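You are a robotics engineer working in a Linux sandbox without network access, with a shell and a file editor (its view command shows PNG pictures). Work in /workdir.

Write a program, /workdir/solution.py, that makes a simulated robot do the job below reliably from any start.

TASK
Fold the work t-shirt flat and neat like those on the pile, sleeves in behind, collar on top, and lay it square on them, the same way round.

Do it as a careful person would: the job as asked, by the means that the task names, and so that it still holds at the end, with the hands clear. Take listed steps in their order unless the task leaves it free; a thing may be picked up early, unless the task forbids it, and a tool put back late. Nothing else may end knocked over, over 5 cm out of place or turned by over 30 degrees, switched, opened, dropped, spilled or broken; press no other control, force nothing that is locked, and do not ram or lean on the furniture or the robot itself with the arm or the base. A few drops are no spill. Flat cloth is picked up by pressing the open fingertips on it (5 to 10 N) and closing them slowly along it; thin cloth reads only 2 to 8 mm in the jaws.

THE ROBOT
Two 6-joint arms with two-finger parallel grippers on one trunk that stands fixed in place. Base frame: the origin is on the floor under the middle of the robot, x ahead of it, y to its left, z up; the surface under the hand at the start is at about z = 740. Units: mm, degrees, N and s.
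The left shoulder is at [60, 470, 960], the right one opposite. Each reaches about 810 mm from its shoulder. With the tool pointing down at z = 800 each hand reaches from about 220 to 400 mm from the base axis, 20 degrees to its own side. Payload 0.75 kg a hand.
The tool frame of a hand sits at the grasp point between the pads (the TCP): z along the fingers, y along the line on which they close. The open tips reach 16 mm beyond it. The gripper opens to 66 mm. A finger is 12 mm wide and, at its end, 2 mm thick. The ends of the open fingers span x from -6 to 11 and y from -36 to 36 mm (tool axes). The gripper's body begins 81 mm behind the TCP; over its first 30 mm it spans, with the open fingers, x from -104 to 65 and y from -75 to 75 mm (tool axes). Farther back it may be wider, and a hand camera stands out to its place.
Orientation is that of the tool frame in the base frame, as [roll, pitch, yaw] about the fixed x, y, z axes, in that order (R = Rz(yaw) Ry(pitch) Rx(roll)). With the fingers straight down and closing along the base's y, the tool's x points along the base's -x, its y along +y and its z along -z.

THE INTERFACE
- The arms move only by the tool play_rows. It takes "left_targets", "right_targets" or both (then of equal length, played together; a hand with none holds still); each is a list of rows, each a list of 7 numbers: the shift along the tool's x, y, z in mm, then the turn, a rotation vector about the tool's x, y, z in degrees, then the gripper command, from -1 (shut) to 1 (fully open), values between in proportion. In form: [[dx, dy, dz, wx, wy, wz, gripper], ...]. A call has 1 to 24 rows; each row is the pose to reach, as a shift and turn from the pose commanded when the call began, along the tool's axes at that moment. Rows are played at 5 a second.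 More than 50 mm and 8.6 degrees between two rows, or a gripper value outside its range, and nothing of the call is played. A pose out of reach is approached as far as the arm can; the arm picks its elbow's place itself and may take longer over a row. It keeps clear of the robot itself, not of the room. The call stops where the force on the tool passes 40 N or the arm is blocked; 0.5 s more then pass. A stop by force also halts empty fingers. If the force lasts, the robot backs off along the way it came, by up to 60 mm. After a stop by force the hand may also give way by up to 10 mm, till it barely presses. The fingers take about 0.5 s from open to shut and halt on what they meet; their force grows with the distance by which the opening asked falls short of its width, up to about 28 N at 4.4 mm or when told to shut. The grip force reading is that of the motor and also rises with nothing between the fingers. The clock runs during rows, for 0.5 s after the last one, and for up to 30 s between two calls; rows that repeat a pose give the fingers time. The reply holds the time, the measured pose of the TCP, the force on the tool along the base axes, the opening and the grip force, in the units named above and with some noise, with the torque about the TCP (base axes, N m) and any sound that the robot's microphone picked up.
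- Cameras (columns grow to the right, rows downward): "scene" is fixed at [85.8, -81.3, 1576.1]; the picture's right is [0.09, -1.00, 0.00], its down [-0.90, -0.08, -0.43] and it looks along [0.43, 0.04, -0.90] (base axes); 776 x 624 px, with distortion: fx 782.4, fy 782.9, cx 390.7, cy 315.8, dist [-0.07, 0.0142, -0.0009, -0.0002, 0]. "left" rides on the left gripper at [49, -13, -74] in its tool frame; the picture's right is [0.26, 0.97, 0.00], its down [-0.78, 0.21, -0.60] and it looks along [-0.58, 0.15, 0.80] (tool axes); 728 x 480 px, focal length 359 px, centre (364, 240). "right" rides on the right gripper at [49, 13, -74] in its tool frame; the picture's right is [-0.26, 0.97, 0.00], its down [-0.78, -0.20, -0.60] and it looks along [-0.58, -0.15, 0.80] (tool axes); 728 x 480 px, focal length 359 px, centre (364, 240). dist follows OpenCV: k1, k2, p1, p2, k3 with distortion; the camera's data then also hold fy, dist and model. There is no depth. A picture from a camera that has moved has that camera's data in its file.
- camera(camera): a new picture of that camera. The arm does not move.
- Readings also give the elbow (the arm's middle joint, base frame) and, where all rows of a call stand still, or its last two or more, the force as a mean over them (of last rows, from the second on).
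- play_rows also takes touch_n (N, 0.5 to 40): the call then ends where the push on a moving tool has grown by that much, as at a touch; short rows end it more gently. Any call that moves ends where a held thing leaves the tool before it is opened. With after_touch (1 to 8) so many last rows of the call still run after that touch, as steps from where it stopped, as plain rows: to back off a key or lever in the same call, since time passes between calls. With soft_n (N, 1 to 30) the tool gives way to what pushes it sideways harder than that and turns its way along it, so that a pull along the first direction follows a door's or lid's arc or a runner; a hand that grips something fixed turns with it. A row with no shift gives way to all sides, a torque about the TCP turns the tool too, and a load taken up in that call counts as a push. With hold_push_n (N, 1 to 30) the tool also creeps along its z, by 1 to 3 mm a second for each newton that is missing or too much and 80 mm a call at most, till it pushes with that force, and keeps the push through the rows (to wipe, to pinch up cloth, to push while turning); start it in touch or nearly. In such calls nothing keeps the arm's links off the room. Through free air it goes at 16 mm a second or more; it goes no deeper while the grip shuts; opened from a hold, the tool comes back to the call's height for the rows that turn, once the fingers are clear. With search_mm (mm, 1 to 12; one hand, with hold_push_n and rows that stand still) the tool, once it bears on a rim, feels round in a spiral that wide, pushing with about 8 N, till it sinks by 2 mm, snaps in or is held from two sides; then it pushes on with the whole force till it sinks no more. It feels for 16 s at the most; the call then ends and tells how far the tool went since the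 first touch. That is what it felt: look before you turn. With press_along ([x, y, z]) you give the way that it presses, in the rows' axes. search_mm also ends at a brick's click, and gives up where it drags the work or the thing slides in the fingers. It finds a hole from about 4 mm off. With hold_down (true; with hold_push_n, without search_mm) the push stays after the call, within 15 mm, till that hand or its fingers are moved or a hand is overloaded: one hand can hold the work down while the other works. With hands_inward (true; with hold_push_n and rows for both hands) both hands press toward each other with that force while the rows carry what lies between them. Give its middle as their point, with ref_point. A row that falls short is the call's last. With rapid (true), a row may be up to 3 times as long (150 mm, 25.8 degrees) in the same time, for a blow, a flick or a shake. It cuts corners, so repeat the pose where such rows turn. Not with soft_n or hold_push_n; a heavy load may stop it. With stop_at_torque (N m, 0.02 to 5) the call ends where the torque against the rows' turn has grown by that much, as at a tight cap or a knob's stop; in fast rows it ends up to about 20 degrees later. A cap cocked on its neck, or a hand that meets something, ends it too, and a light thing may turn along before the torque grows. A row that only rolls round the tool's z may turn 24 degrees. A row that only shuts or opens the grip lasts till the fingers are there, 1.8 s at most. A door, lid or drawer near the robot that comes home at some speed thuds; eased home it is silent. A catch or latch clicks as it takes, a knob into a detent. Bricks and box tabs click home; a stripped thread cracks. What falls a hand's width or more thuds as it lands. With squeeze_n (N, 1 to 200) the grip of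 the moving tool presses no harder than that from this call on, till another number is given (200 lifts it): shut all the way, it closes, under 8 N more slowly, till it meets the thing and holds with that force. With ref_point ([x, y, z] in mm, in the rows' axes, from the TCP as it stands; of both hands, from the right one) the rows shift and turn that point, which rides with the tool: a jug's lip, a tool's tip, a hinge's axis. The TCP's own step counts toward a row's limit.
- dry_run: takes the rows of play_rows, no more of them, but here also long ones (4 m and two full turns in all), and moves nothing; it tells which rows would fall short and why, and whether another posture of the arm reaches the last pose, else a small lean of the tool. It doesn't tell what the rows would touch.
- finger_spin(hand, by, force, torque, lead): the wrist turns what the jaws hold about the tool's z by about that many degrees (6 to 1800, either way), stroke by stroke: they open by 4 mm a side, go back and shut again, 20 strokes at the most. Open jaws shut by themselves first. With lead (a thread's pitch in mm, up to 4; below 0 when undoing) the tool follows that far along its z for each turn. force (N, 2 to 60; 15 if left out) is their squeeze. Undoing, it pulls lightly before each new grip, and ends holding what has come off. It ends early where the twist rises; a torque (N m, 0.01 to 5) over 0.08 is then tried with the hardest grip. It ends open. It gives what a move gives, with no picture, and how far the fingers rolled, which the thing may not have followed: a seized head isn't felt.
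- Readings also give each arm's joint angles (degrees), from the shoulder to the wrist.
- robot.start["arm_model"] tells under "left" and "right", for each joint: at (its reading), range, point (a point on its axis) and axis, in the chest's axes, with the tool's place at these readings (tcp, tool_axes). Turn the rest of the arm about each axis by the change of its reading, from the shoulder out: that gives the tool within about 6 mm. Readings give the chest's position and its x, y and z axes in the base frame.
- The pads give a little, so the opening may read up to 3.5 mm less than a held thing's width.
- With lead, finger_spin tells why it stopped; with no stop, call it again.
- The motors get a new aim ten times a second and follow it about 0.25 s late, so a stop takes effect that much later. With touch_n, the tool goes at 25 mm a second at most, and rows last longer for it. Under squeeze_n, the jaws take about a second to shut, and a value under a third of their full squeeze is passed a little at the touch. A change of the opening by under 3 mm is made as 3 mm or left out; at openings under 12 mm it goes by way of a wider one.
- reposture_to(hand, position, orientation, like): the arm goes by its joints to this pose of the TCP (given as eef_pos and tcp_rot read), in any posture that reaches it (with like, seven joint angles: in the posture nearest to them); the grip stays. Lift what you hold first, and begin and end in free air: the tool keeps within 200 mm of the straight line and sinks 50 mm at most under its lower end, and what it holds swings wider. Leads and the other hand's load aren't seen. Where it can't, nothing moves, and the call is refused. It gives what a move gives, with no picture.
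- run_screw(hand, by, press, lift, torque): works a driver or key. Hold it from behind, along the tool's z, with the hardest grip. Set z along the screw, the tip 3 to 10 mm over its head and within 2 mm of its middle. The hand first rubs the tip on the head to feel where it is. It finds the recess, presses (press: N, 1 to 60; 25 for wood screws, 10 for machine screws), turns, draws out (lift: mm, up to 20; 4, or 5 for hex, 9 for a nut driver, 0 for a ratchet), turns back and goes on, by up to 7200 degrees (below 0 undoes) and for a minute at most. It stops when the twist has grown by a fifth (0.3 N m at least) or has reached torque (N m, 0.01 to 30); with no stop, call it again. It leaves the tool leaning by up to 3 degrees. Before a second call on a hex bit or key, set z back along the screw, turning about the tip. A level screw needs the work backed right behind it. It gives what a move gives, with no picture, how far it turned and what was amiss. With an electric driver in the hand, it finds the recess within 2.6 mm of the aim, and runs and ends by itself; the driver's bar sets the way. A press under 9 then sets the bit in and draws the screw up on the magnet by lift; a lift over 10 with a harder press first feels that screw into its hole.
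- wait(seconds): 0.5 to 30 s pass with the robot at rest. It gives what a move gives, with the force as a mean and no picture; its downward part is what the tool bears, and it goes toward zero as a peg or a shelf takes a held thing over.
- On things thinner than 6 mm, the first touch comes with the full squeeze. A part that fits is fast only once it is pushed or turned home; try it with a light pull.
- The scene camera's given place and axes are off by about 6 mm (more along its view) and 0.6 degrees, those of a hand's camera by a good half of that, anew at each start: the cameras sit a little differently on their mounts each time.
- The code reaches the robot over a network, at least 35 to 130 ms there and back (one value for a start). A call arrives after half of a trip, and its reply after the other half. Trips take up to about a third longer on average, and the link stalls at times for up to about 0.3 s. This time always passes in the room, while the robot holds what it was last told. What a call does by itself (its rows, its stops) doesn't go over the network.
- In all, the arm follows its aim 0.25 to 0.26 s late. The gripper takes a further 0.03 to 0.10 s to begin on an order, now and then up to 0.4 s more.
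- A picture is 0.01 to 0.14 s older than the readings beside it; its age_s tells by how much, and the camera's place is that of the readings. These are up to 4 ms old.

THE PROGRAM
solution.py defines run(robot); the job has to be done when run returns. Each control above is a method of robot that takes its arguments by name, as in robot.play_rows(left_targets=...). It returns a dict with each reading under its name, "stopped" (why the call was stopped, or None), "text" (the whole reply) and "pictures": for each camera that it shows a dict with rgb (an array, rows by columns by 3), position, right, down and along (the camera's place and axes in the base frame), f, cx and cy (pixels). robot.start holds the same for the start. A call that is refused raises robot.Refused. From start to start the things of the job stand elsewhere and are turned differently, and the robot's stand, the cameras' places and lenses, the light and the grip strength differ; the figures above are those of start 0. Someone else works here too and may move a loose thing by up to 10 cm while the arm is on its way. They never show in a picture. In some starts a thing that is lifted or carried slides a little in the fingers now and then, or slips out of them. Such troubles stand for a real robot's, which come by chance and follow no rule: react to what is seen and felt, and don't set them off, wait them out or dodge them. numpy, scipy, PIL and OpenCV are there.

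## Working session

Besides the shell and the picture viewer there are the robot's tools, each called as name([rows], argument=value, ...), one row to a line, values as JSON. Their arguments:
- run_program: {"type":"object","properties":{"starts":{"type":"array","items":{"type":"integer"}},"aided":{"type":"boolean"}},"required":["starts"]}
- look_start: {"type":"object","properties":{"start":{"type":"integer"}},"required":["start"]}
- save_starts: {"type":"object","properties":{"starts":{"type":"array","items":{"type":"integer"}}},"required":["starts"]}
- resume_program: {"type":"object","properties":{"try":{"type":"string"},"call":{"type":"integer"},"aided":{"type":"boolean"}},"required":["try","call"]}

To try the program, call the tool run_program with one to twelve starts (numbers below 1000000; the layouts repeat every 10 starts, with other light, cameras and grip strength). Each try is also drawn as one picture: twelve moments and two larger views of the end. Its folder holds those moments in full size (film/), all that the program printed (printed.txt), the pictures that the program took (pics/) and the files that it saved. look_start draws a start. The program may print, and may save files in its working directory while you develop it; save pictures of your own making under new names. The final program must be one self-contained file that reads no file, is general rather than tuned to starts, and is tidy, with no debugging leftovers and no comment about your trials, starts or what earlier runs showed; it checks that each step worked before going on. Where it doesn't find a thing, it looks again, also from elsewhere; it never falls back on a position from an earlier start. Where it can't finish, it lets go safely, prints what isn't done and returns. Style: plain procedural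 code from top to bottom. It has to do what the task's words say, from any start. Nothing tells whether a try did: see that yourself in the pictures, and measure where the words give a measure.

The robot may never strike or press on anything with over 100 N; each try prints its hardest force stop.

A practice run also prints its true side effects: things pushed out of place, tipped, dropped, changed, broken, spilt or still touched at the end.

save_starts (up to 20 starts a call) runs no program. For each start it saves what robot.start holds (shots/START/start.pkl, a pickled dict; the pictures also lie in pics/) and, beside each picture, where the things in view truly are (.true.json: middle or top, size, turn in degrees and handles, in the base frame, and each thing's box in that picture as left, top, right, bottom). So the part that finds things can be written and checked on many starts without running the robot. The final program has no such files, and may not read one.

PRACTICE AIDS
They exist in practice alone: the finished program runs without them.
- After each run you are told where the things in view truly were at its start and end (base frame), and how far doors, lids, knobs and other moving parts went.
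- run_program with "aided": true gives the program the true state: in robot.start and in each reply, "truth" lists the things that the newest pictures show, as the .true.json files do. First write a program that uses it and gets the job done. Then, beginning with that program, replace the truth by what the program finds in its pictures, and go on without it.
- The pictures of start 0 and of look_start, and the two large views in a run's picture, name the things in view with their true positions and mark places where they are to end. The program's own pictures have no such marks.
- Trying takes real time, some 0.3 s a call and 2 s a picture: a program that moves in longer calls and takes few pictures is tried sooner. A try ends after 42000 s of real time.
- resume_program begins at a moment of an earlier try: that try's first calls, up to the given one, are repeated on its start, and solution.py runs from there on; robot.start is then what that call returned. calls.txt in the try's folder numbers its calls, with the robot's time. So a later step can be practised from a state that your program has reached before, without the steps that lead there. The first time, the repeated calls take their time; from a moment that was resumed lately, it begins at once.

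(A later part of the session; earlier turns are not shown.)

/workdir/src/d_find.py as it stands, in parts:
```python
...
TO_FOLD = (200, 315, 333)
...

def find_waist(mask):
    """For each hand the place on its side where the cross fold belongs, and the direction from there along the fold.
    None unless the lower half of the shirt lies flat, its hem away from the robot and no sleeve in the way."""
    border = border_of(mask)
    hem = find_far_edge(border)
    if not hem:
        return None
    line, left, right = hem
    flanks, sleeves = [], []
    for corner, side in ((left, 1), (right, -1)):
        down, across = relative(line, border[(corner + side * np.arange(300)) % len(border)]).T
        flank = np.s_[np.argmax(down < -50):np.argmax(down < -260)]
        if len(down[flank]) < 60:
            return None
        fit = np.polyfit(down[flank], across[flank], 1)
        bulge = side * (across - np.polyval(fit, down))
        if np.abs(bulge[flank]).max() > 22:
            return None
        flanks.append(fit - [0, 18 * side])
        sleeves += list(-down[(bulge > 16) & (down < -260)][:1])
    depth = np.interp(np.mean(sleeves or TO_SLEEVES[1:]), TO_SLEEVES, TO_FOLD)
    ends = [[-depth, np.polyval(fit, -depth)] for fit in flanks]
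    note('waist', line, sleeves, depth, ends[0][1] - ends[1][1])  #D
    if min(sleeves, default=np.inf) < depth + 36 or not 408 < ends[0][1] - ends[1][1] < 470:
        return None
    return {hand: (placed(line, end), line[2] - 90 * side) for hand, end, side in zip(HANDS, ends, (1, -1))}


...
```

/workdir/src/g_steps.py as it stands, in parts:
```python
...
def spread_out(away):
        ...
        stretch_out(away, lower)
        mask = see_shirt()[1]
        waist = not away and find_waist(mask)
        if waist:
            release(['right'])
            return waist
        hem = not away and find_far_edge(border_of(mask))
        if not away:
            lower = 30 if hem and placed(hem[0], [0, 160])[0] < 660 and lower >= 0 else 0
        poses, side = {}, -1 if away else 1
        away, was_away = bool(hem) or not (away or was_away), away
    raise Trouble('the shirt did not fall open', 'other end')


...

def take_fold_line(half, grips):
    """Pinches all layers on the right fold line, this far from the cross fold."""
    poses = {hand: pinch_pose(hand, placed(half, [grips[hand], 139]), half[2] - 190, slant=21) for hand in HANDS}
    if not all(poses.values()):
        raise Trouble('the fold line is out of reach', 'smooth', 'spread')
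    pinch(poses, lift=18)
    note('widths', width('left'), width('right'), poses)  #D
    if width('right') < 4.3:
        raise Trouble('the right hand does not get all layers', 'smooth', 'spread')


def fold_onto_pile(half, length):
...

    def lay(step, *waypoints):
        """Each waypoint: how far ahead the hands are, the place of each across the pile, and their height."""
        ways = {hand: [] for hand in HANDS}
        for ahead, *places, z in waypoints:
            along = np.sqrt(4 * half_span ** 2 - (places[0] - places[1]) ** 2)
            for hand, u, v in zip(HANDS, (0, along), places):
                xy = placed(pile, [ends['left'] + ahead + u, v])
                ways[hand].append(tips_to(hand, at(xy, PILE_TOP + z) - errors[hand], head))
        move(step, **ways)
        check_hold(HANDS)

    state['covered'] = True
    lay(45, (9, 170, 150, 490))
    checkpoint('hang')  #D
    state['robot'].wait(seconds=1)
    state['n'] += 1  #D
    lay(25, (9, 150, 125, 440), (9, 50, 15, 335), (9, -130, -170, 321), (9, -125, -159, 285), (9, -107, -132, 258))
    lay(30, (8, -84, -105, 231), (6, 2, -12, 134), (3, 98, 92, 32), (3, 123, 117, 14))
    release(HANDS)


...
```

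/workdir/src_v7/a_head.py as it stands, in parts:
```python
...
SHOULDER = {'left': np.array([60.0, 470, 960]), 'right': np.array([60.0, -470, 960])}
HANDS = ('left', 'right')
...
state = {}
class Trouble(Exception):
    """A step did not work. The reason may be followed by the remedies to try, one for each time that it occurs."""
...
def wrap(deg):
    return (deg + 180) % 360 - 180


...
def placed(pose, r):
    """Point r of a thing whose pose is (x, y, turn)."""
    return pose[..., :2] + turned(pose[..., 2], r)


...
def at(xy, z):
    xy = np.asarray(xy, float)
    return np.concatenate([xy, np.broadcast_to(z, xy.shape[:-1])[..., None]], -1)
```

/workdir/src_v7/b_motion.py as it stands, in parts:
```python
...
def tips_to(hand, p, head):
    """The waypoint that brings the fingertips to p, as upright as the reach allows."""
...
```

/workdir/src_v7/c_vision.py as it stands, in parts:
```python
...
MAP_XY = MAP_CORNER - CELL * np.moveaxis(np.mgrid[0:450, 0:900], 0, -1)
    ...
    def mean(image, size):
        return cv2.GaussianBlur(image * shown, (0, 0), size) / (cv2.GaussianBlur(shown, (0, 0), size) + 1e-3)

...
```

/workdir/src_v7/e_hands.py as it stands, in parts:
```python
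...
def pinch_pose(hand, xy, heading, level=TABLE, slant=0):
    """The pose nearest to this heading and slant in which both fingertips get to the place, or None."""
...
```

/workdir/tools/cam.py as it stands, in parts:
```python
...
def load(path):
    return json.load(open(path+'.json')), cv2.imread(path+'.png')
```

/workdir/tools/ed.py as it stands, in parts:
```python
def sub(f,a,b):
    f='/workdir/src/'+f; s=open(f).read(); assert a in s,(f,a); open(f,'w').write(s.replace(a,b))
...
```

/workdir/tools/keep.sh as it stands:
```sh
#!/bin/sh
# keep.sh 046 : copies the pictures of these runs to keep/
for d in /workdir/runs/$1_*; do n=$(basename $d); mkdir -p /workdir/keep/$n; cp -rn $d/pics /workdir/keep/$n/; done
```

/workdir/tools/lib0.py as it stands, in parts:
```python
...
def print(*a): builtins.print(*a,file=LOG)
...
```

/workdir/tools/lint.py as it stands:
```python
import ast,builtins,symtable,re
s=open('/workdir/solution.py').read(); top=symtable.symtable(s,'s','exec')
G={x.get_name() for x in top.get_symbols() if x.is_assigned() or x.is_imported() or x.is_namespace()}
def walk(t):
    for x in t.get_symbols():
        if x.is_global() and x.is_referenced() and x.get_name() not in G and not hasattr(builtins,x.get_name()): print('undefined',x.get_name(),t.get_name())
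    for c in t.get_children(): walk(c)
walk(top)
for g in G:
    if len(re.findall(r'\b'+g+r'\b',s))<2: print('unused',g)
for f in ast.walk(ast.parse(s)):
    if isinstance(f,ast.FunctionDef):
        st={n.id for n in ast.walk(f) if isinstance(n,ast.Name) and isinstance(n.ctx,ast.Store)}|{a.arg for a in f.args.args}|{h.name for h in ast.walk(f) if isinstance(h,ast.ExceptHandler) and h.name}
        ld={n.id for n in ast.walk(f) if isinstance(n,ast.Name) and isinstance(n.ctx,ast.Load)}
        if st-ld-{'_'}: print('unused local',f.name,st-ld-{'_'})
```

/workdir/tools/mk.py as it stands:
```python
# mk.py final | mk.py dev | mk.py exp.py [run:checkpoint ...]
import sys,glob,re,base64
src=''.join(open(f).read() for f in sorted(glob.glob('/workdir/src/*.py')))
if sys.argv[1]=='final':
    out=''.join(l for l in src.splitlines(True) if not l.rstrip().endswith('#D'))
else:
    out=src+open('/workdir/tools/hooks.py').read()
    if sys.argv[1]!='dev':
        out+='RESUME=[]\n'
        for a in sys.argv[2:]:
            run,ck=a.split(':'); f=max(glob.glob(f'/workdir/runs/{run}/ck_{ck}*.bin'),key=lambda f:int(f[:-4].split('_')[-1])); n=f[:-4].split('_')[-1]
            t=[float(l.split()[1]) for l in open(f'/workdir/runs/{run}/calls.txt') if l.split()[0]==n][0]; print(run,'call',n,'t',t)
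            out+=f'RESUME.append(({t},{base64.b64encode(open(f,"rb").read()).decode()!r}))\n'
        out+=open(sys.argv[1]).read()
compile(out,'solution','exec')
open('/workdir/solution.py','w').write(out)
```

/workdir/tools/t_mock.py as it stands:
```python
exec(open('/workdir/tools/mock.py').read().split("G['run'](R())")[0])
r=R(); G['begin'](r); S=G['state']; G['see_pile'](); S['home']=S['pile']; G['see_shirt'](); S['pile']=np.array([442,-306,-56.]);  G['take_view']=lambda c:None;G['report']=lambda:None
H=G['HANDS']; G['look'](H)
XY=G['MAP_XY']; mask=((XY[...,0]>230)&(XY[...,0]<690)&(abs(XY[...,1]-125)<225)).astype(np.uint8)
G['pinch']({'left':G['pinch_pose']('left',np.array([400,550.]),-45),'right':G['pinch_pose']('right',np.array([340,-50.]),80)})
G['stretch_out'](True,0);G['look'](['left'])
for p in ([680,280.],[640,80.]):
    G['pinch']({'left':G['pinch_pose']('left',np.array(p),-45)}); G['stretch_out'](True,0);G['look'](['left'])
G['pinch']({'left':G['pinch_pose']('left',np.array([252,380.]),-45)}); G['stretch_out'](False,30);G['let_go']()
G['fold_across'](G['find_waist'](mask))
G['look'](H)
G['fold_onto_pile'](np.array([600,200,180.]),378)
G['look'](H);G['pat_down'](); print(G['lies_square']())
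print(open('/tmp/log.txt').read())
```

View /workdir/pics/m.png

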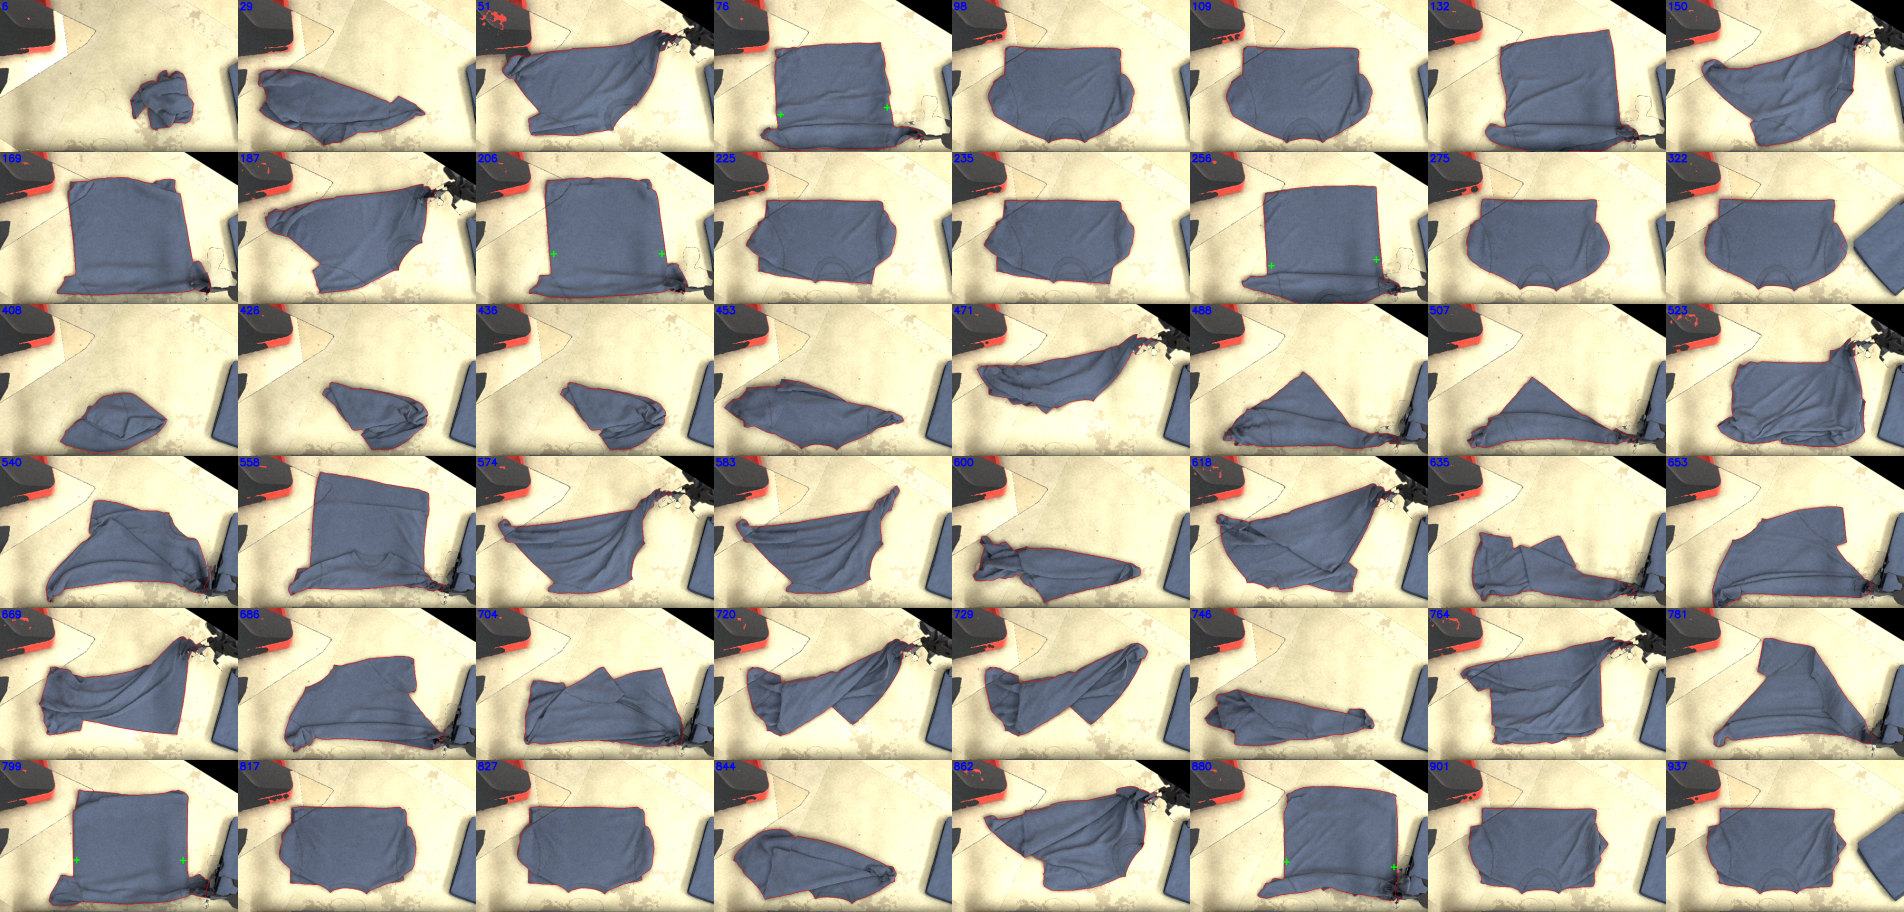

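```bash
cd /workdir && cp -r src src_v8 && python3 - <<'E'
exec(open('/workdir/tools/ed.py').read())
sub('g_steps.py','''    """Pinches all layers on the right fold line, this far from the cross fold."""
    poses = {hand: pinch_pose(hand, placed(half, [grips[hand], 139]), half[2] - 190, slant=21) for hand in HANDS}''',
'''    """Pinches all layers on the right fold line, this far from the cross fold. Gives how far the right hand had to
    twist to reach its place."""
    heading = half[2] - 190
    poses = {hand: pinch_pose(hand, placed(half, [grips[hand], 139]), heading, slant=21) for hand in HANDS}''')
sub('g_steps.py','''        raise Trouble('the right hand does not get all layers', 'smooth', 'spread')
''','''        raise Trouble('the right hand does not get all layers', 'smooth', 'spread')
    return wrap(poses['right'][1] - heading)
''')
sub('g_steps.py','''    take_fold_line(half, grips)
''','''    twist = take_fold_line(half, grips)
''')
sub('g_steps.py','''    def lay(step, *waypoints):
        """Each waypoint: how far ahead the hands are, the place of each across the pile, and their height."""
        ways = {hand: [] for hand in HANDS}
        for ahead, *places, z in waypoints:''','''    # The cloth hangs toward the cross fold, the more so from a twisted hold and at a far reach. The hands lead it.
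    lead = np.clip(3 + 0.85 * twist - 0.35 * (pile[1] + 314), 0, 26)

    def lay(step, *waypoints):
        """Each waypoint: the share of the lead, the place of each hand across the pile, and their height."""
        ways = {hand: [] for hand in HANDS}
        for share, *places, z in waypoints:''')
sub('g_steps.py',"[ends['left'] + ahead + u, v]","[ends['left'] + 4.5 + share * lead + u, v]")
sub('g_steps.py',"lay(45, (9, 170, 150, 490))","lay(45, (0.8, 170, 150, 490))")
sub('g_steps.py','''    lay(25, (9, 150, 125, 440), (9, 50, 15, 335), (9, -130, -170, 321), (9, -125, -159, 285), (9, -107, -132, 258))
    lay(30, (8, -84, -105, 231), (6, 2, -12, 134), (3, 98, 92, 32), (3, 123, 117, 14))''',
'''    lay(25, (0.8, 150, 125, 440), (0.8, 50, 15, 335), (0.8, -130, -170, 321), (0.8, -125, -159, 285),
        (0.8, -107, -132, 258))
    lay(30, (0.65, -84, -105, 231), (0.3, 2, -12, 134), (-0.2, 98, 92, 32), (-0.2, 123, 117, 14))''')
sub('g_steps.py',"placed(hem[0], [0, 160])[0] < 660 and","hung_short(hem[0]) and")
sub('d_find.py','''def find_waist(mask):''','''def hung_short(hem):
    """Whether the hem came down so near the robot that the cloth lies in pleats at the sleeves."""
    return placed(hem, [0, 160])[0] < 660


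def find_waist(mask):''')
sub('d_find.py','''TO_SLEEVES, TO_FOLD)
''','''TO_SLEEVES, TO_FOLD)
    if hung_short(line):
        depth = max(depth, TO_FOLD[1])
''')
E
cat > /tmp/r.py <<'E'
exec(open('/workdir/tools/dev.py').read())
D=pickle.load(open('/workdir/keep/skews.pk','rb')); state['room']=np.full(MAP_XY.shape[:2],999.)
for d in D:
    B=d['B']; rear=lambda v:B[(abs(B[:,1]-v)<12)&(B[:,0]<0),0].mean()
    half=d['half']; state['pile']=P=d['P']; L=d['length']
    tw=wrap(pinch_pose('right',placed(half,[max(262,L-104),143 if d['run']<'061' else 139]),half[2]-190,slant=21)[1]-half[2]+190)
    lead=np.clip(3+.85*tw-.35*(P[1]+314),0,26); out=[]
    for ld in (6,lead):
        p=at(placed(P,[14-L/2+4.5+.8*ld,-130]),1100)
        try: g=tips_to('left',p,0); out.append((int(np.linalg.norm(p-SHOULDER['left'])),int(np.hypot(*g[2]))))
        except Trouble as t: out.append(t)
    print(d['run'],int(tw),P.round(),'lead',int(lead),'shear',int(rear(-110)-rear(110)),'->',int(rear(-110)-rear(110)+lead-6),out)
E
python3 tools/mk.py dev; python3 /tmp/r.py
```

```text
059_start114 0 [ 438. -314.  -52.] lead 3 shear 5 -> 2 [(773, 71), (771, 70)]
059_start115 3 [ 450. -306.  -44.] lead 2 shear 9 -> 5 [(792, 79), (790, 78)]
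059_start116 0 [ 432. -314.  -55.] lead 3 shear 0 -> -2 [(760, 65), (758, 65)]
059_start117 18 [ 438. -292.  -42.] lead 10 shear -8 -> -3 [(781, 74), (784, 75)]
059_start118 0 [ 468. -302.  -48.] lead 0 shear 1 -> -4 [(787, 77), (783, 75)]
059_start119 9 [ 432. -326.  -59.] lead 14 shear 0 -> 9 [(761, 66), (768, 69)]
059_start120 0 [ 438. -332.  -56.] lead 9 shear 5 -> 8 [(781, 74), (783, 75)]
059_start122 15 [ 446. -294.  -44.] lead 8 shear 7 -> 10 [(786, 76), (788, 77)]
059_start123 0 [ 446. -330.  -58.] lead 8 shear 0 -> 1 [(766, 67), (768, 69)]
060_start124 9 [ 438. -306.  -53.] lead 7 shear 0 -> 2 [(755, 64), (756, 65)]
060_start125 9 [ 468. -328.  -53.] lead 15 shear -3 -> 6 [(793, 79), (800, 83)]
060_start126 0 [ 438. -311.  -54.] lead 1 shear 14 -> 10 [(770, 69), (767, 68)]
060_start127 15 [ 458. -298.  -43.] lead 9 shear 7 -> 11 [(787, 76), (790, 78)]
060_start128 0 [ 466. -320.  -49.] lead 5 shear 1 -> 0 [(799, 83), (798, 83)]
060_start129 12 [ 462. -334.  -59.] lead 20 shear -23 -> -9 [(773, 71), (784, 75)]
060_start130 15 [ 440. -318.  -61.] lead 17 shear 2 -> 14 [(753, 64), (762, 67)]
060_start131 6 [ 432. -326.  -49.] lead 12 shear 4 -> 10 [(786, 76), (790, 78)]
060_start132 6 [ 444. -308.  -48.] lead 6 shear -1 -> -1 [(776, 72), (776, 72)]
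060_start133 0 [ 434. -320.  -62.] lead 5 shear 2 -> 1 [(748, 61), (747, 62)]
061_start134 18 [ 446. -310.  -46.] lead 16 shear -12 -> -1 [(789, 78), (797, 82)]
061_start135 3 [ 432. -310.  -47.] lead 4 shear -11 -> -12 [(786, 76), (785, 75)]
061_start136 12 [ 454. -312.  -56.] lead 12 shear -12 -> -6 [(759, 65), (764, 67)]
061_start137 12 [ 450. -310.  -48.] lead 11 shear -5 -> 0 [(786, 76), (790, 78)]
061_start138 6 [ 444. -320.  -57.] lead 10 shear -13 -> -9 [(764, 67), (767, 69)]
061_start139 18 [ 452. -306.  -56.] lead 15 shear -10 -> 0 [(748, 62), (756, 64)]
061_start140 3 [ 448. -330.  -55.] lead 11 shear 2 -> 7 [(787, 76), (791, 78)]
061_start141 12 [ 448. -318.  -49.] lead 14 shear 10 -> 19 [(786, 76), (792, 79)]
061_start142 9 [ 448. -314.  -50.] lead 10 shear 0 -> 5 [(779, 73), (782, 74)]
061_start143 0 [ 456. -326.  -58.] lead 7 shear 5 -> 6 [(778, 73), (779, 73)]
062_start144 6 [ 436. -300.  -54.] lead 3 shear 8 -> 5 [(758, 65), (756, 65)]
062_start145 12 [ 437. -310.  -56.] lead 11 shear -10 -> -5 [(759, 65), (763, 67)]
062_start146 21 [ 454. -292.  -44.] lead 13 shear -6 -> 0 [(778, 73), (783, 75)]
062_start147 18 [ 462. -294.  -43.] lead 11 shear -1 -> 4 [(790, 78), (793, 80)]
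062_start148 18 [ 444. -318.  -54.] lead 19 shear -18 -> -5 [(775, 71), (785, 75)]
062_start149 9 [ 462. -312.  -60.] lead 10 shear -5 -> -1 [(764, 67), (767, 67)]
062_start150 12 [ 438. -306.  -56.] lead 10 shear -9 -> -4 [(749, 62), (752, 63)]
062_start151 15 [ 434. -336.  -54.] lead 23 shear -34 -> -17 [(786, 76), (799, 83)]
062_start152 12 [ 450. -310.  -48.] lead 11 shear 7 -> 13 [(785, 76), (789, 78)]
062_start153 27 [ 452. -334.  -56.] lead 26 shear -34 -> -14 [(785, 76), (800, 84)]
```

```bash
cd /workdir && (timeout 400 python3 tools/t_mock.py 050_start49 2>&1 | tail -8); python3 tools/mk.py final; python3 tools/lint.py; cp solution.py final_063.py; diff final_062.py final_063.py
```

```text
 #118 t197.6 r [ 578 -311  884   34    0    0] err [0 0 0] F [0 0 0] w 52.8 20
 #119 t200.5 r [ 327 -335  884   34    0    0] err [0 0 0] F [0 0 0] w 52.8 20
 #120 t202.6 r [ 277 -267  884   34    0    0] err [0 0 0] F [0 0 0] w 52.8 20
 #121 t205.7 r [ 390 -320 1330 -144   35   16] err [0 0 0] F [0 0 0] w 66.0 20
 #122 t207.0 r [ 400 -420 1330 -160   38    6] err [0 0 0] F [0 0 0] w 66.0 20
 #123 t208.1 r [ 430 -350 1300 -150   36   12] err [0 0 0] F [0 0 0] w 66.0 20
 #124 t209.2 r [ 380 -380 1300 -152   37   10] err [0 0 0] F [0 0 0] w 66.0 20

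unused run
607a608,612
> def hung_short(hem):
>     """Whether the hem came down so near the robot that the cloth lies in pleats at the sleeves."""
>     return placed(hem, [0, 160])[0] < 660
> 
> 
628a634,635
>     if hung_short(line):
>         depth = max(depth, TO_FOLD[1])
1033c1040
<             lower = 30 if hem and placed(hem[0], [0, 160])[0] < 660 and lower >= 0 else 0
---
>             lower = 30 if hem and hung_short(hem[0]) and lower >= 0 else 0
1064,1065c1071,1074
<     """Pinches all layers on the right fold line, this far from the cross fold."""
<     poses = {hand: pinch_pose(hand, placed(half, [grips[hand], 139]), half[2] - 190, slant=21) for hand in HANDS}
---
>     """Pinches all layers on the right fold line, this far from the cross fold. Gives how far the right hand had to
>     twist to reach its place."""
>     heading = half[2] - 190
>     poses = {hand: pinch_pose(hand, placed(half, [grips[hand], 139]), heading, slant=21) for hand in HANDS}
1070a1080
>     return wrap(poses['right'][1] - heading)
1085c1095
<     take_fold_line(half, grips)
---
>     twist = take_fold_line(half, grips)
1094a1105,1107
>     # The cloth hangs toward the cross fold, the more so from a twisted hold and at a far reach. The hands lead it.
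>     lead = np.clip(3 + 0.85 * twist - 0.35 * (pile[1] + 314), 0, 26)
> 
1096c1109
<         """Each waypoint: how far ahead the hands are, the place of each across the pile, and their height."""
---
>         """Each waypoint: the share of the lead, the place of each hand across the pile, and their height."""
1098c1111
<         for ahead, *places, z in waypoints:
---
>         for share, *places, z in waypoints:
1101c1114
<                 xy = placed(pile, [ends['left'] + ahead + u, v])
---
>                 xy = placed(pile, [ends['left'] + 4.5 + share * lead + u, v])
1107c1120
<     lay(45, (9, 170, 150, 490))
---
>     lay(45, (0.8, 170, 150, 490))
1109,1110c1122,1124
<     lay(25, (9, 150, 125, 440), (9, 50, 15, 335), (9, -130, -170, 321), (9, -125, -159, 285), (9, -107, -132, 258))
<     lay(30, (8, -84, -105, 231), (6, 2, -12, 134), (3, 98, 92, 32), (3, 123, 117, 14))
---
>     lay(25, (0.8, 150, 125, 440), (0.8, 50, 15, 335), (0.8, -130, -170, 321), (0.8, -125, -159, 285),
>         (0.8, -107, -132, 258))
>     lay(30, (0.65, -84, -105, 231), (0.3, 2, -12, 134), (-0.2, 98, 92, 32), (-0.2, 123, 117, 14))
```

run_program(starts=[154,155,156,157,158,159,160,161,162,163], aided=false)

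```text
start 154: the program ran to its end; ended at 370 s after 211 calls; force stops 0; side effects: none; picture: runs/063_start154/film.png
truly, at the start (base frame, mm): work t-shirt middle [444.0, 129.0, 782.0], its own corners (two of the hem, then the upper outer ends) [[434.0, 191.0, 742.0], [358.0, 159.0, 741.0], [460.0, 59.0, 741.0], [382.0, 270.0, 741.0]], the middle of its top edge [471.0, 125.0, 748.0], 13% lying open; folded work shirt middle [452.0, -245.0, 769.0], turned -80.0 degrees; folded work shirt middle [457.0, -244.0, 749.0], turned -82.0 degrees
truly, at the end (base frame, mm): work t-shirt middle [424.0, -271.0, 790.0], its own corners (two of the hem, then the upper outer ends) [[570.0, -181.0, 781.0], [582.0, -282.0, 780.0], [470.0, -212.0, 780.0], [463.0, -281.0, 803.0]], the middle of its top edge [598.0, -240.0, 781.0], 28% lying open

start 155: the program ran to its end; ended at 366 s after 201 calls; force stops 0; side effects: none; picture: runs/063_start155/film.png
truly, at the start (base frame, mm): work t-shirt middle [418.0, -7.0, 782.0], its own corners (two of the hem, then the upper outer ends) [[408.0, 55.0, 742.0], [332.0, 23.0, 741.0], [435.0, -77.0, 741.0], [355.0, 133.0, 741.0]], the middle of its top edge [445.0, -11.0, 748.0], 13% lying open; folded work shirt middle [385.0, -465.0, 769.0], turned -87.0 degrees; folded work shirt middle [390.0, -471.0, 749.0], turned -90.0 degrees
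truly, at the end (base frame, mm): work t-shirt middle [372.0, -461.0, 790.0], its own corners (two of the hem, then the upper outer ends) [[510.0, -383.0, 781.0], [481.0, -454.0, 781.0], [418.0, -388.0, 780.0], [418.0, -492.0, 788.0]], the middle of its top edge [568.0, -470.0, 781.0], 29% lying open

start 156: the program ran to its end; ended at 315 s after 176 calls; force stops 0; side effects: none; picture: runs/063_start156/film.png
truly, at the start (base frame, mm): work t-shirt middle [414.0, -26.0, 782.0], its own corners (two of the hem, then the upper outer ends) [[418.0, 37.0, 742.0], [336.0, 22.0, 741.0], [415.0, -99.0, 741.0], [384.0, 124.0, 741.0]], the middle of its top edge [440.0, -36.0, 746.0], 13% lying open; folded work shirt middle [403.0, -433.0, 769.0], turned -98.0 degrees; folded work shirt middle [407.0, -444.0, 749.0], turned -101.0 degrees
truly, at the end (base frame, mm): work t-shirt middle [390.0, -418.0, 789.0], its own corners (two of the hem, then the upper outer ends) [[542.0, -351.0, 780.0], [529.0, -421.0, 781.0], [468.0, -345.0, 780.0], [399.0, -462.0, 789.0]], the middle of its top edge [573.0, -445.0, 781.0], 28% lying open

start 157: the program ran to its end; ended at 380 s after 216 calls; force stops 0; side effects: none; picture: runs/063_start157/film.png
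truly, at the start (base frame, mm): work t-shirt middle [376.0, 81.0, 782.0], its own corners (two of the hem, then the upper outer ends) [[364.0, 143.0, 742.0], [289.0, 108.0, 741.0], [395.0, 11.0, 741.0], [310.0, 219.0, 741.0]], the middle of its top edge [404.0, 78.0, 748.0], 13% lying open; folded work shirt middle [405.0, -367.0, 769.0], turned -103.0 degrees; folded work shirt middle [407.0, -373.0, 749.0], turned -105.0 degrees
truly, at the end (base frame, mm): work t-shirt middle [392.0, -394.0, 790.0], its own corners (two of the hem, then the upper outer ends) [[542.0, -370.0, 781.0], [543.0, -439.0, 782.0], [447.0, -344.0, 780.0], [441.0, -458.0, 789.0]], the middle of its top edge [571.0, -417.0, 781.0], 28% lying open

start 158: the program ran to its end; ended at 423 s after 237 calls; force stops 0; side effects: none; picture: runs/063_start158/film.png
truly, at the start (base frame, mm): work t-shirt middle [394.0, -4.0, 782.0], its own corners (two of the hem, then the upper outer ends) [[388.0, 59.0, 742.0], [310.0, 31.0, 741.0], [407.0, -75.0, 741.0], [340.0, 140.0, 741.0]], the middle of its top edge [421.0, -9.0, 748.0], 13% lying open; folded work shirt middle [411.0, -416.0, 769.0], turned -78.0 degrees; folded work shirt middle [416.0, -417.0, 749.0], turned -81.0 degrees
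truly, at the end (base frame, mm): work t-shirt middle [400.0, -425.0, 790.0], its own corners (two of the hem, then the upper outer ends) [[531.0, -333.0, 781.0], [534.0, -413.0, 781.0], [421.0, -367.0, 788.0], [444.0, -452.0, 788.0]], the middle of its top edge [583.0, -396.0, 781.0], 28% lying open

start 159: the program ran to its end; ended at 462 s after 263 calls; force stops 0; side effects: none; picture: runs/063_start159/film.png
truly, at the start (base frame, mm): work t-shirt middle [478.0, 14.0, 782.0], its own corners (two of the hem, then the upper outer ends) [[463.0, 76.0, 742.0], [390.0, 38.0, 741.0], [499.0, -55.0, 741.0], [406.0, 150.0, 741.0]], the middle of its top edge [505.0, 12.0, 748.0], 13% lying open; folded work shirt middle [455.0, -424.0, 769.0], turned -100.0 degrees; folded work shirt middle [458.0, -433.0, 749.0], turned -103.0 degrees
truly, at the end (base frame, mm): work t-shirt middle [427.0, -413.0, 790.0], its own corners (two of the hem, then the upper outer ends) [[564.0, -385.0, 781.0], [568.0, -445.0, 781.0], [481.0, -353.0, 780.0], [494.0, -459.0, 788.0]], the middle of its top edge [610.0, -445.0, 781.0], 29% lying open

start 160: the program ran to its end; ended at 354 s after 194 calls; force stops 0; side effects: none; picture: runs/063_start160/film.png
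truly, at the start (base frame, mm): work t-shirt middle [479.0, -78.0, 782.0], its own corners (two of the hem, then the upper outer ends) [[448.0, -23.0, 742.0], [388.0, -80.0, 741.0], [519.0, -138.0, 741.0], [373.0, 32.0, 741.0]], the middle of its top edge [506.0, -73.0, 748.0], 13% lying open; folded work shirt middle [501.0, -427.0, 769.0], turned -69.0 degrees; folded work shirt middle [505.0, -438.0, 749.0], turned -71.0 degrees
truly, at the end (base frame, mm): work t-shirt middle [469.0, -425.0, 789.0], its own corners (two of the hem, then the upper outer ends) [[530.0, -277.0, 784.0], [553.0, -351.0, 785.0], [468.0, -326.0, 780.0], [544.0, -425.0, 788.0]], the middle of its top edge [638.0, -322.0, 781.0], 30% lying open

start 161: the program ran to its end; ended at 400 s after 222 calls; force stops 0; side effects: none; picture: runs/063_start161/film.png
truly, at the start (base frame, mm): work t-shirt middle [374.0, 172.0, 782.0], its own corners (two of the hem, then the upper outer ends) [[331.0, 218.0, 742.0], [286.0, 149.0, 741.0], [427.0, 123.0, 741.0], [245.0, 254.0, 741.0]], the middle of its top edge [399.0, 183.0, 748.0], 13% lying open; folded work shirt middle [399.0, -268.0, 769.0], turned -80.0 degrees; folded work shirt middle [404.0, -267.0, 749.0], turned -83.0 degrees
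truly, at the end (base frame, mm): work t-shirt middle [368.0, -291.0, 790.0], its own corners (two of the hem, then the upper outer ends) [[483.0, -265.0, 780.0], [516.0, -321.0, 780.0], [389.0, -230.0, 780.0], [435.0, -318.0, 790.0]], the middle of its top edge [554.0, -270.0, 781.0], 29% lying open

start 162: the program ran to its end; ended at 401 s after 224 calls; force stops 0; side effects: none; picture: runs/063_start162/film.png
truly, at the start (base frame, mm): work t-shirt middle [353.0, 138.0, 782.0], its own corners (two of the hem, then the upper outer ends) [[338.0, 200.0, 742.0], [265.0, 161.0, 741.0], [375.0, 69.0, 741.0], [280.0, 273.0, 741.0]], the middle of its top edge [380.0, 136.0, 748.0], 13% lying open; folded work shirt middle [399.0, -308.0, 769.0], turned -74.0 degrees; folded work shirt middle [404.0, -314.0, 749.0], turned -76.0 degrees
truly, at the end (base frame, mm): work t-shirt middle [403.0, -309.0, 790.0], its own corners (two of the hem, then the upper outer ends) [[547.0, -255.0, 781.0], [569.0, -347.0, 781.0], [453.0, -253.0, 780.0], [443.0, -349.0, 791.0]], the middle of its top edge [582.0, -297.0, 781.0], 28% lying open

start 163: the program ran to its end; ended at 2283 s after 1313 calls; force stops 0; side effects: none; picture: runs/063_start163/film.png
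truly, at the start (base frame, mm): work t-shirt middle [439.0, -140.0, 782.0], its own corners (two of the hem, then the upper outer ends) [[433.0, -77.0, 742.0], [355.0, -103.0, 741.0], [450.0, -211.0, 741.0], [388.0, 5.0, 741.0]], the middle of its top edge [466.0, -146.0, 748.0], 13% lying open; folded work shirt middle [491.0, -438.0, 769.0], turned -102.0 degrees; folded work shirt middle [493.0, -444.0, 749.0], turned -105.0 degrees
truly, at the end (base frame, mm): work t-shirt middle [451.0, 228.0, 748.0], its own corners (two of the hem, then the upper outer ends) [[287.0, 491.0, 744.0], [302.0, 41.0, 742.0], [479.0, -40.0, 745.0], [411.0, 509.0, 745.0]], the middle of its top edge [285.0, 200.0, 758.0], 50% lying open
The shirt is not folded on the pile: the front of the collar does not show.
```

```bash
cd /workdir; tools/keep.sh 063; python3 tools/measure.py $(cd runs; ls -d 063* | grep -v 163) | sort
```

```text
063_start154 half 354 u (-179, 176) v (-149, 142) size [355 292] v front (-149, 142) mid (-149, 137) rear (-143, 139) pile [ 440. -322.  -52.]
063_start155 half 367 u (-196, 178) v (-137, 149) size [375 287] v front (-137, 140) mid (-136, 144) rear (-136, 149) pile [ 469. -326.  -52.]
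063_start156 half 353 u (-174, 175) v (-136, 147) size [350 284] v front (-136, 140) mid (-134, 140) rear (-131, 147) pile [ 450. -312.  -50.]
063_start157 half 356 u (-187, 173) v (-141, 142) size [360 284] v front (-141, 142) mid (-140, 137) rear (-140, 140) pile [ 454. -310.  -54.]
063_start158 half 362 u (-183, 183) v (-146, 150) size [367 296] v front (-146, 139) mid (-143, 144) rear (-137, 150) pile [ 437. -312.  -58.]
063_start159 half 361 u (-181, 172) v (-131, 144) size [353 275] v front (-131, 144) mid (-130, 140) rear (-129, 137) pile [ 442. -336.  -56.]
063_start160 half 378 u (-196, 184) v (-138, 146) size [381 284] v front (-134, 146) mid (-133, 140) rear (-137, 143) pile [ 430. -302.  -53.]
063_start161 half 374 u (-194, 175) v (-140, 144) size [370 285] v front (-138, 135) mid (-138, 139) rear (-140, 144) pile [ 449. -309.  -49.]
063_start162 half 357 u (-181, 173) v (-145, 146) size [355 291] v front (-145, 146) mid (-144, 139) rear (-142, 143) pile [ 426. -292.  -61.]
```

View /workdir/pics/m.png

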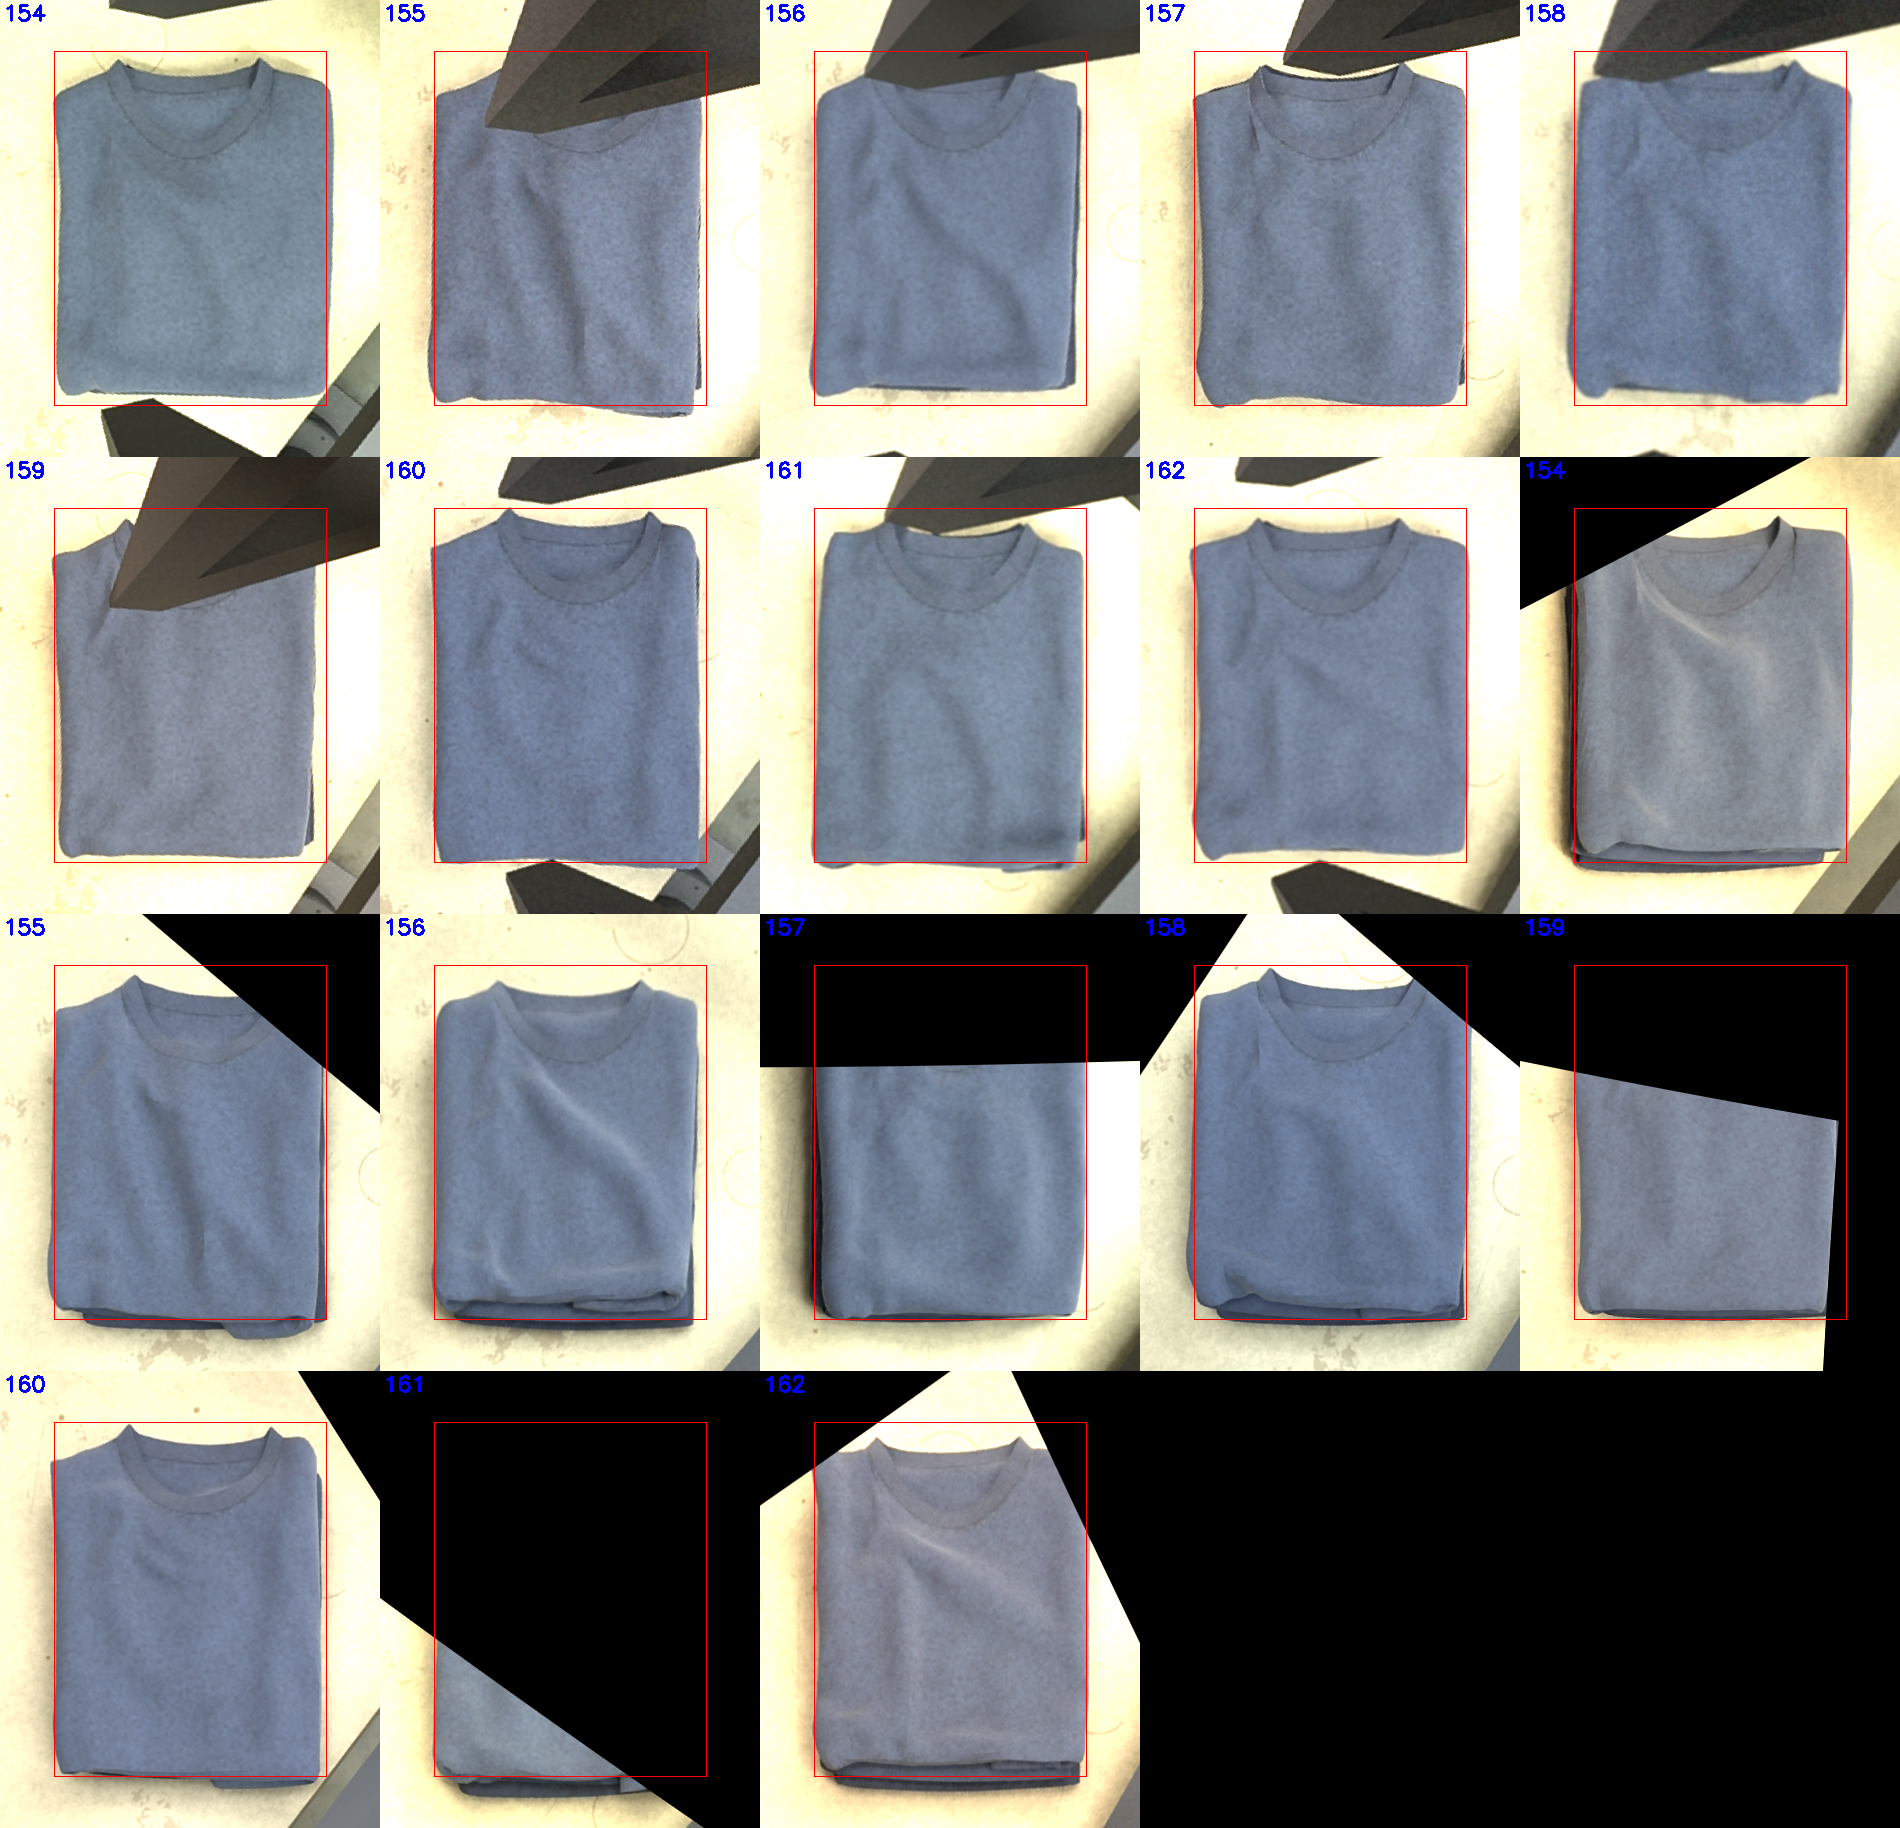

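```bash
cd /workdir && python3 tools/plain.py 063_start163 7 0 640 | sed 's/np.float64//g' | tr '\n' ' ' | sed 's/--- /\n/g' | cut -c1-220
```

```text
6 ('the shirt is not folded straight across', 'spread', 'afresh') 
29 ('the collar does not lie free', 'spread', 'spread', 'afresh') 
50 
73 waist [705.3   0.   -0.3] [(405.28337341832), (402.53592192663194)] 327.60469346228564 452.95360044068036 
96 collar [ 261.   229.  -180.7] 0.3727420021124636 half [ 261.   229.  -180.7] length 356.0617616246251 skew 0.3112700077797399 
158 collar [ 261.   230.  -180.7] 0.3665385078445846 half [ 261.   230.  -180.7] length 356.0839745734692 skew 0.26398851913791077 
201 ('the shirt is not folded straight across', 'spread', 'afresh') 
220 ('the shirt is not folded straight across', 'spread', 'afresh') 
230 ('the shirt is not folded straight across', 'spread', 'afresh') 
248 ('the shirt is not folded straight across', 'spread', 'afresh') 
268 
286 waist [653.6   0.    1.5] [(283.0055765982146), (320.82525434338373)] 315 452.00531647266564 
303 
321 waist [680.4   0.   -1.2] [(373.05557533863356), (359.38140900040764)] 299.6037113578962 463.02351748829733 
340 collar [ 255.   187.  -173.2] 0.13726294786142484 ('the front of the collar does not show', 'other end') 
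350 collar [ 255.   187.  -173.2] 0.14062358531026406 ('the front of the collar does not show', 'other end') 
367 ('the shirt is not folded straight across', 'spread', 'afresh') 
385 
404 
420 
438 
454 
472 
488 
497 collar [ 396.    31.  -147.1] 0.3656712901008021 half [ 396.    31.  -147.1] length 260.2643056567773 skew 13.41442118047189 ('the cross fold is not where it belongs', 'spread', 'spread', 'afresh') 
514 ('the collar does not lie free', 'spread', 'spread', 'afresh') 
531 
550 
568 waist [659.6   0.   -4.8] [(404.50868874433945), (367.05439250110516)] 318.78561435700004 446.5496621145353 
586 collar [ 246.   211.  -178.5] 0.16097403713507674 ('the front of the collar does not show', 'other end') 
596 collar [ 246.   211.  -178.5] 0.1557582910509139 ('the front of the collar does not show', 'other end') 
612 ('the shirt is not folded straight across', 'spread', 'afresh') 
630 
```

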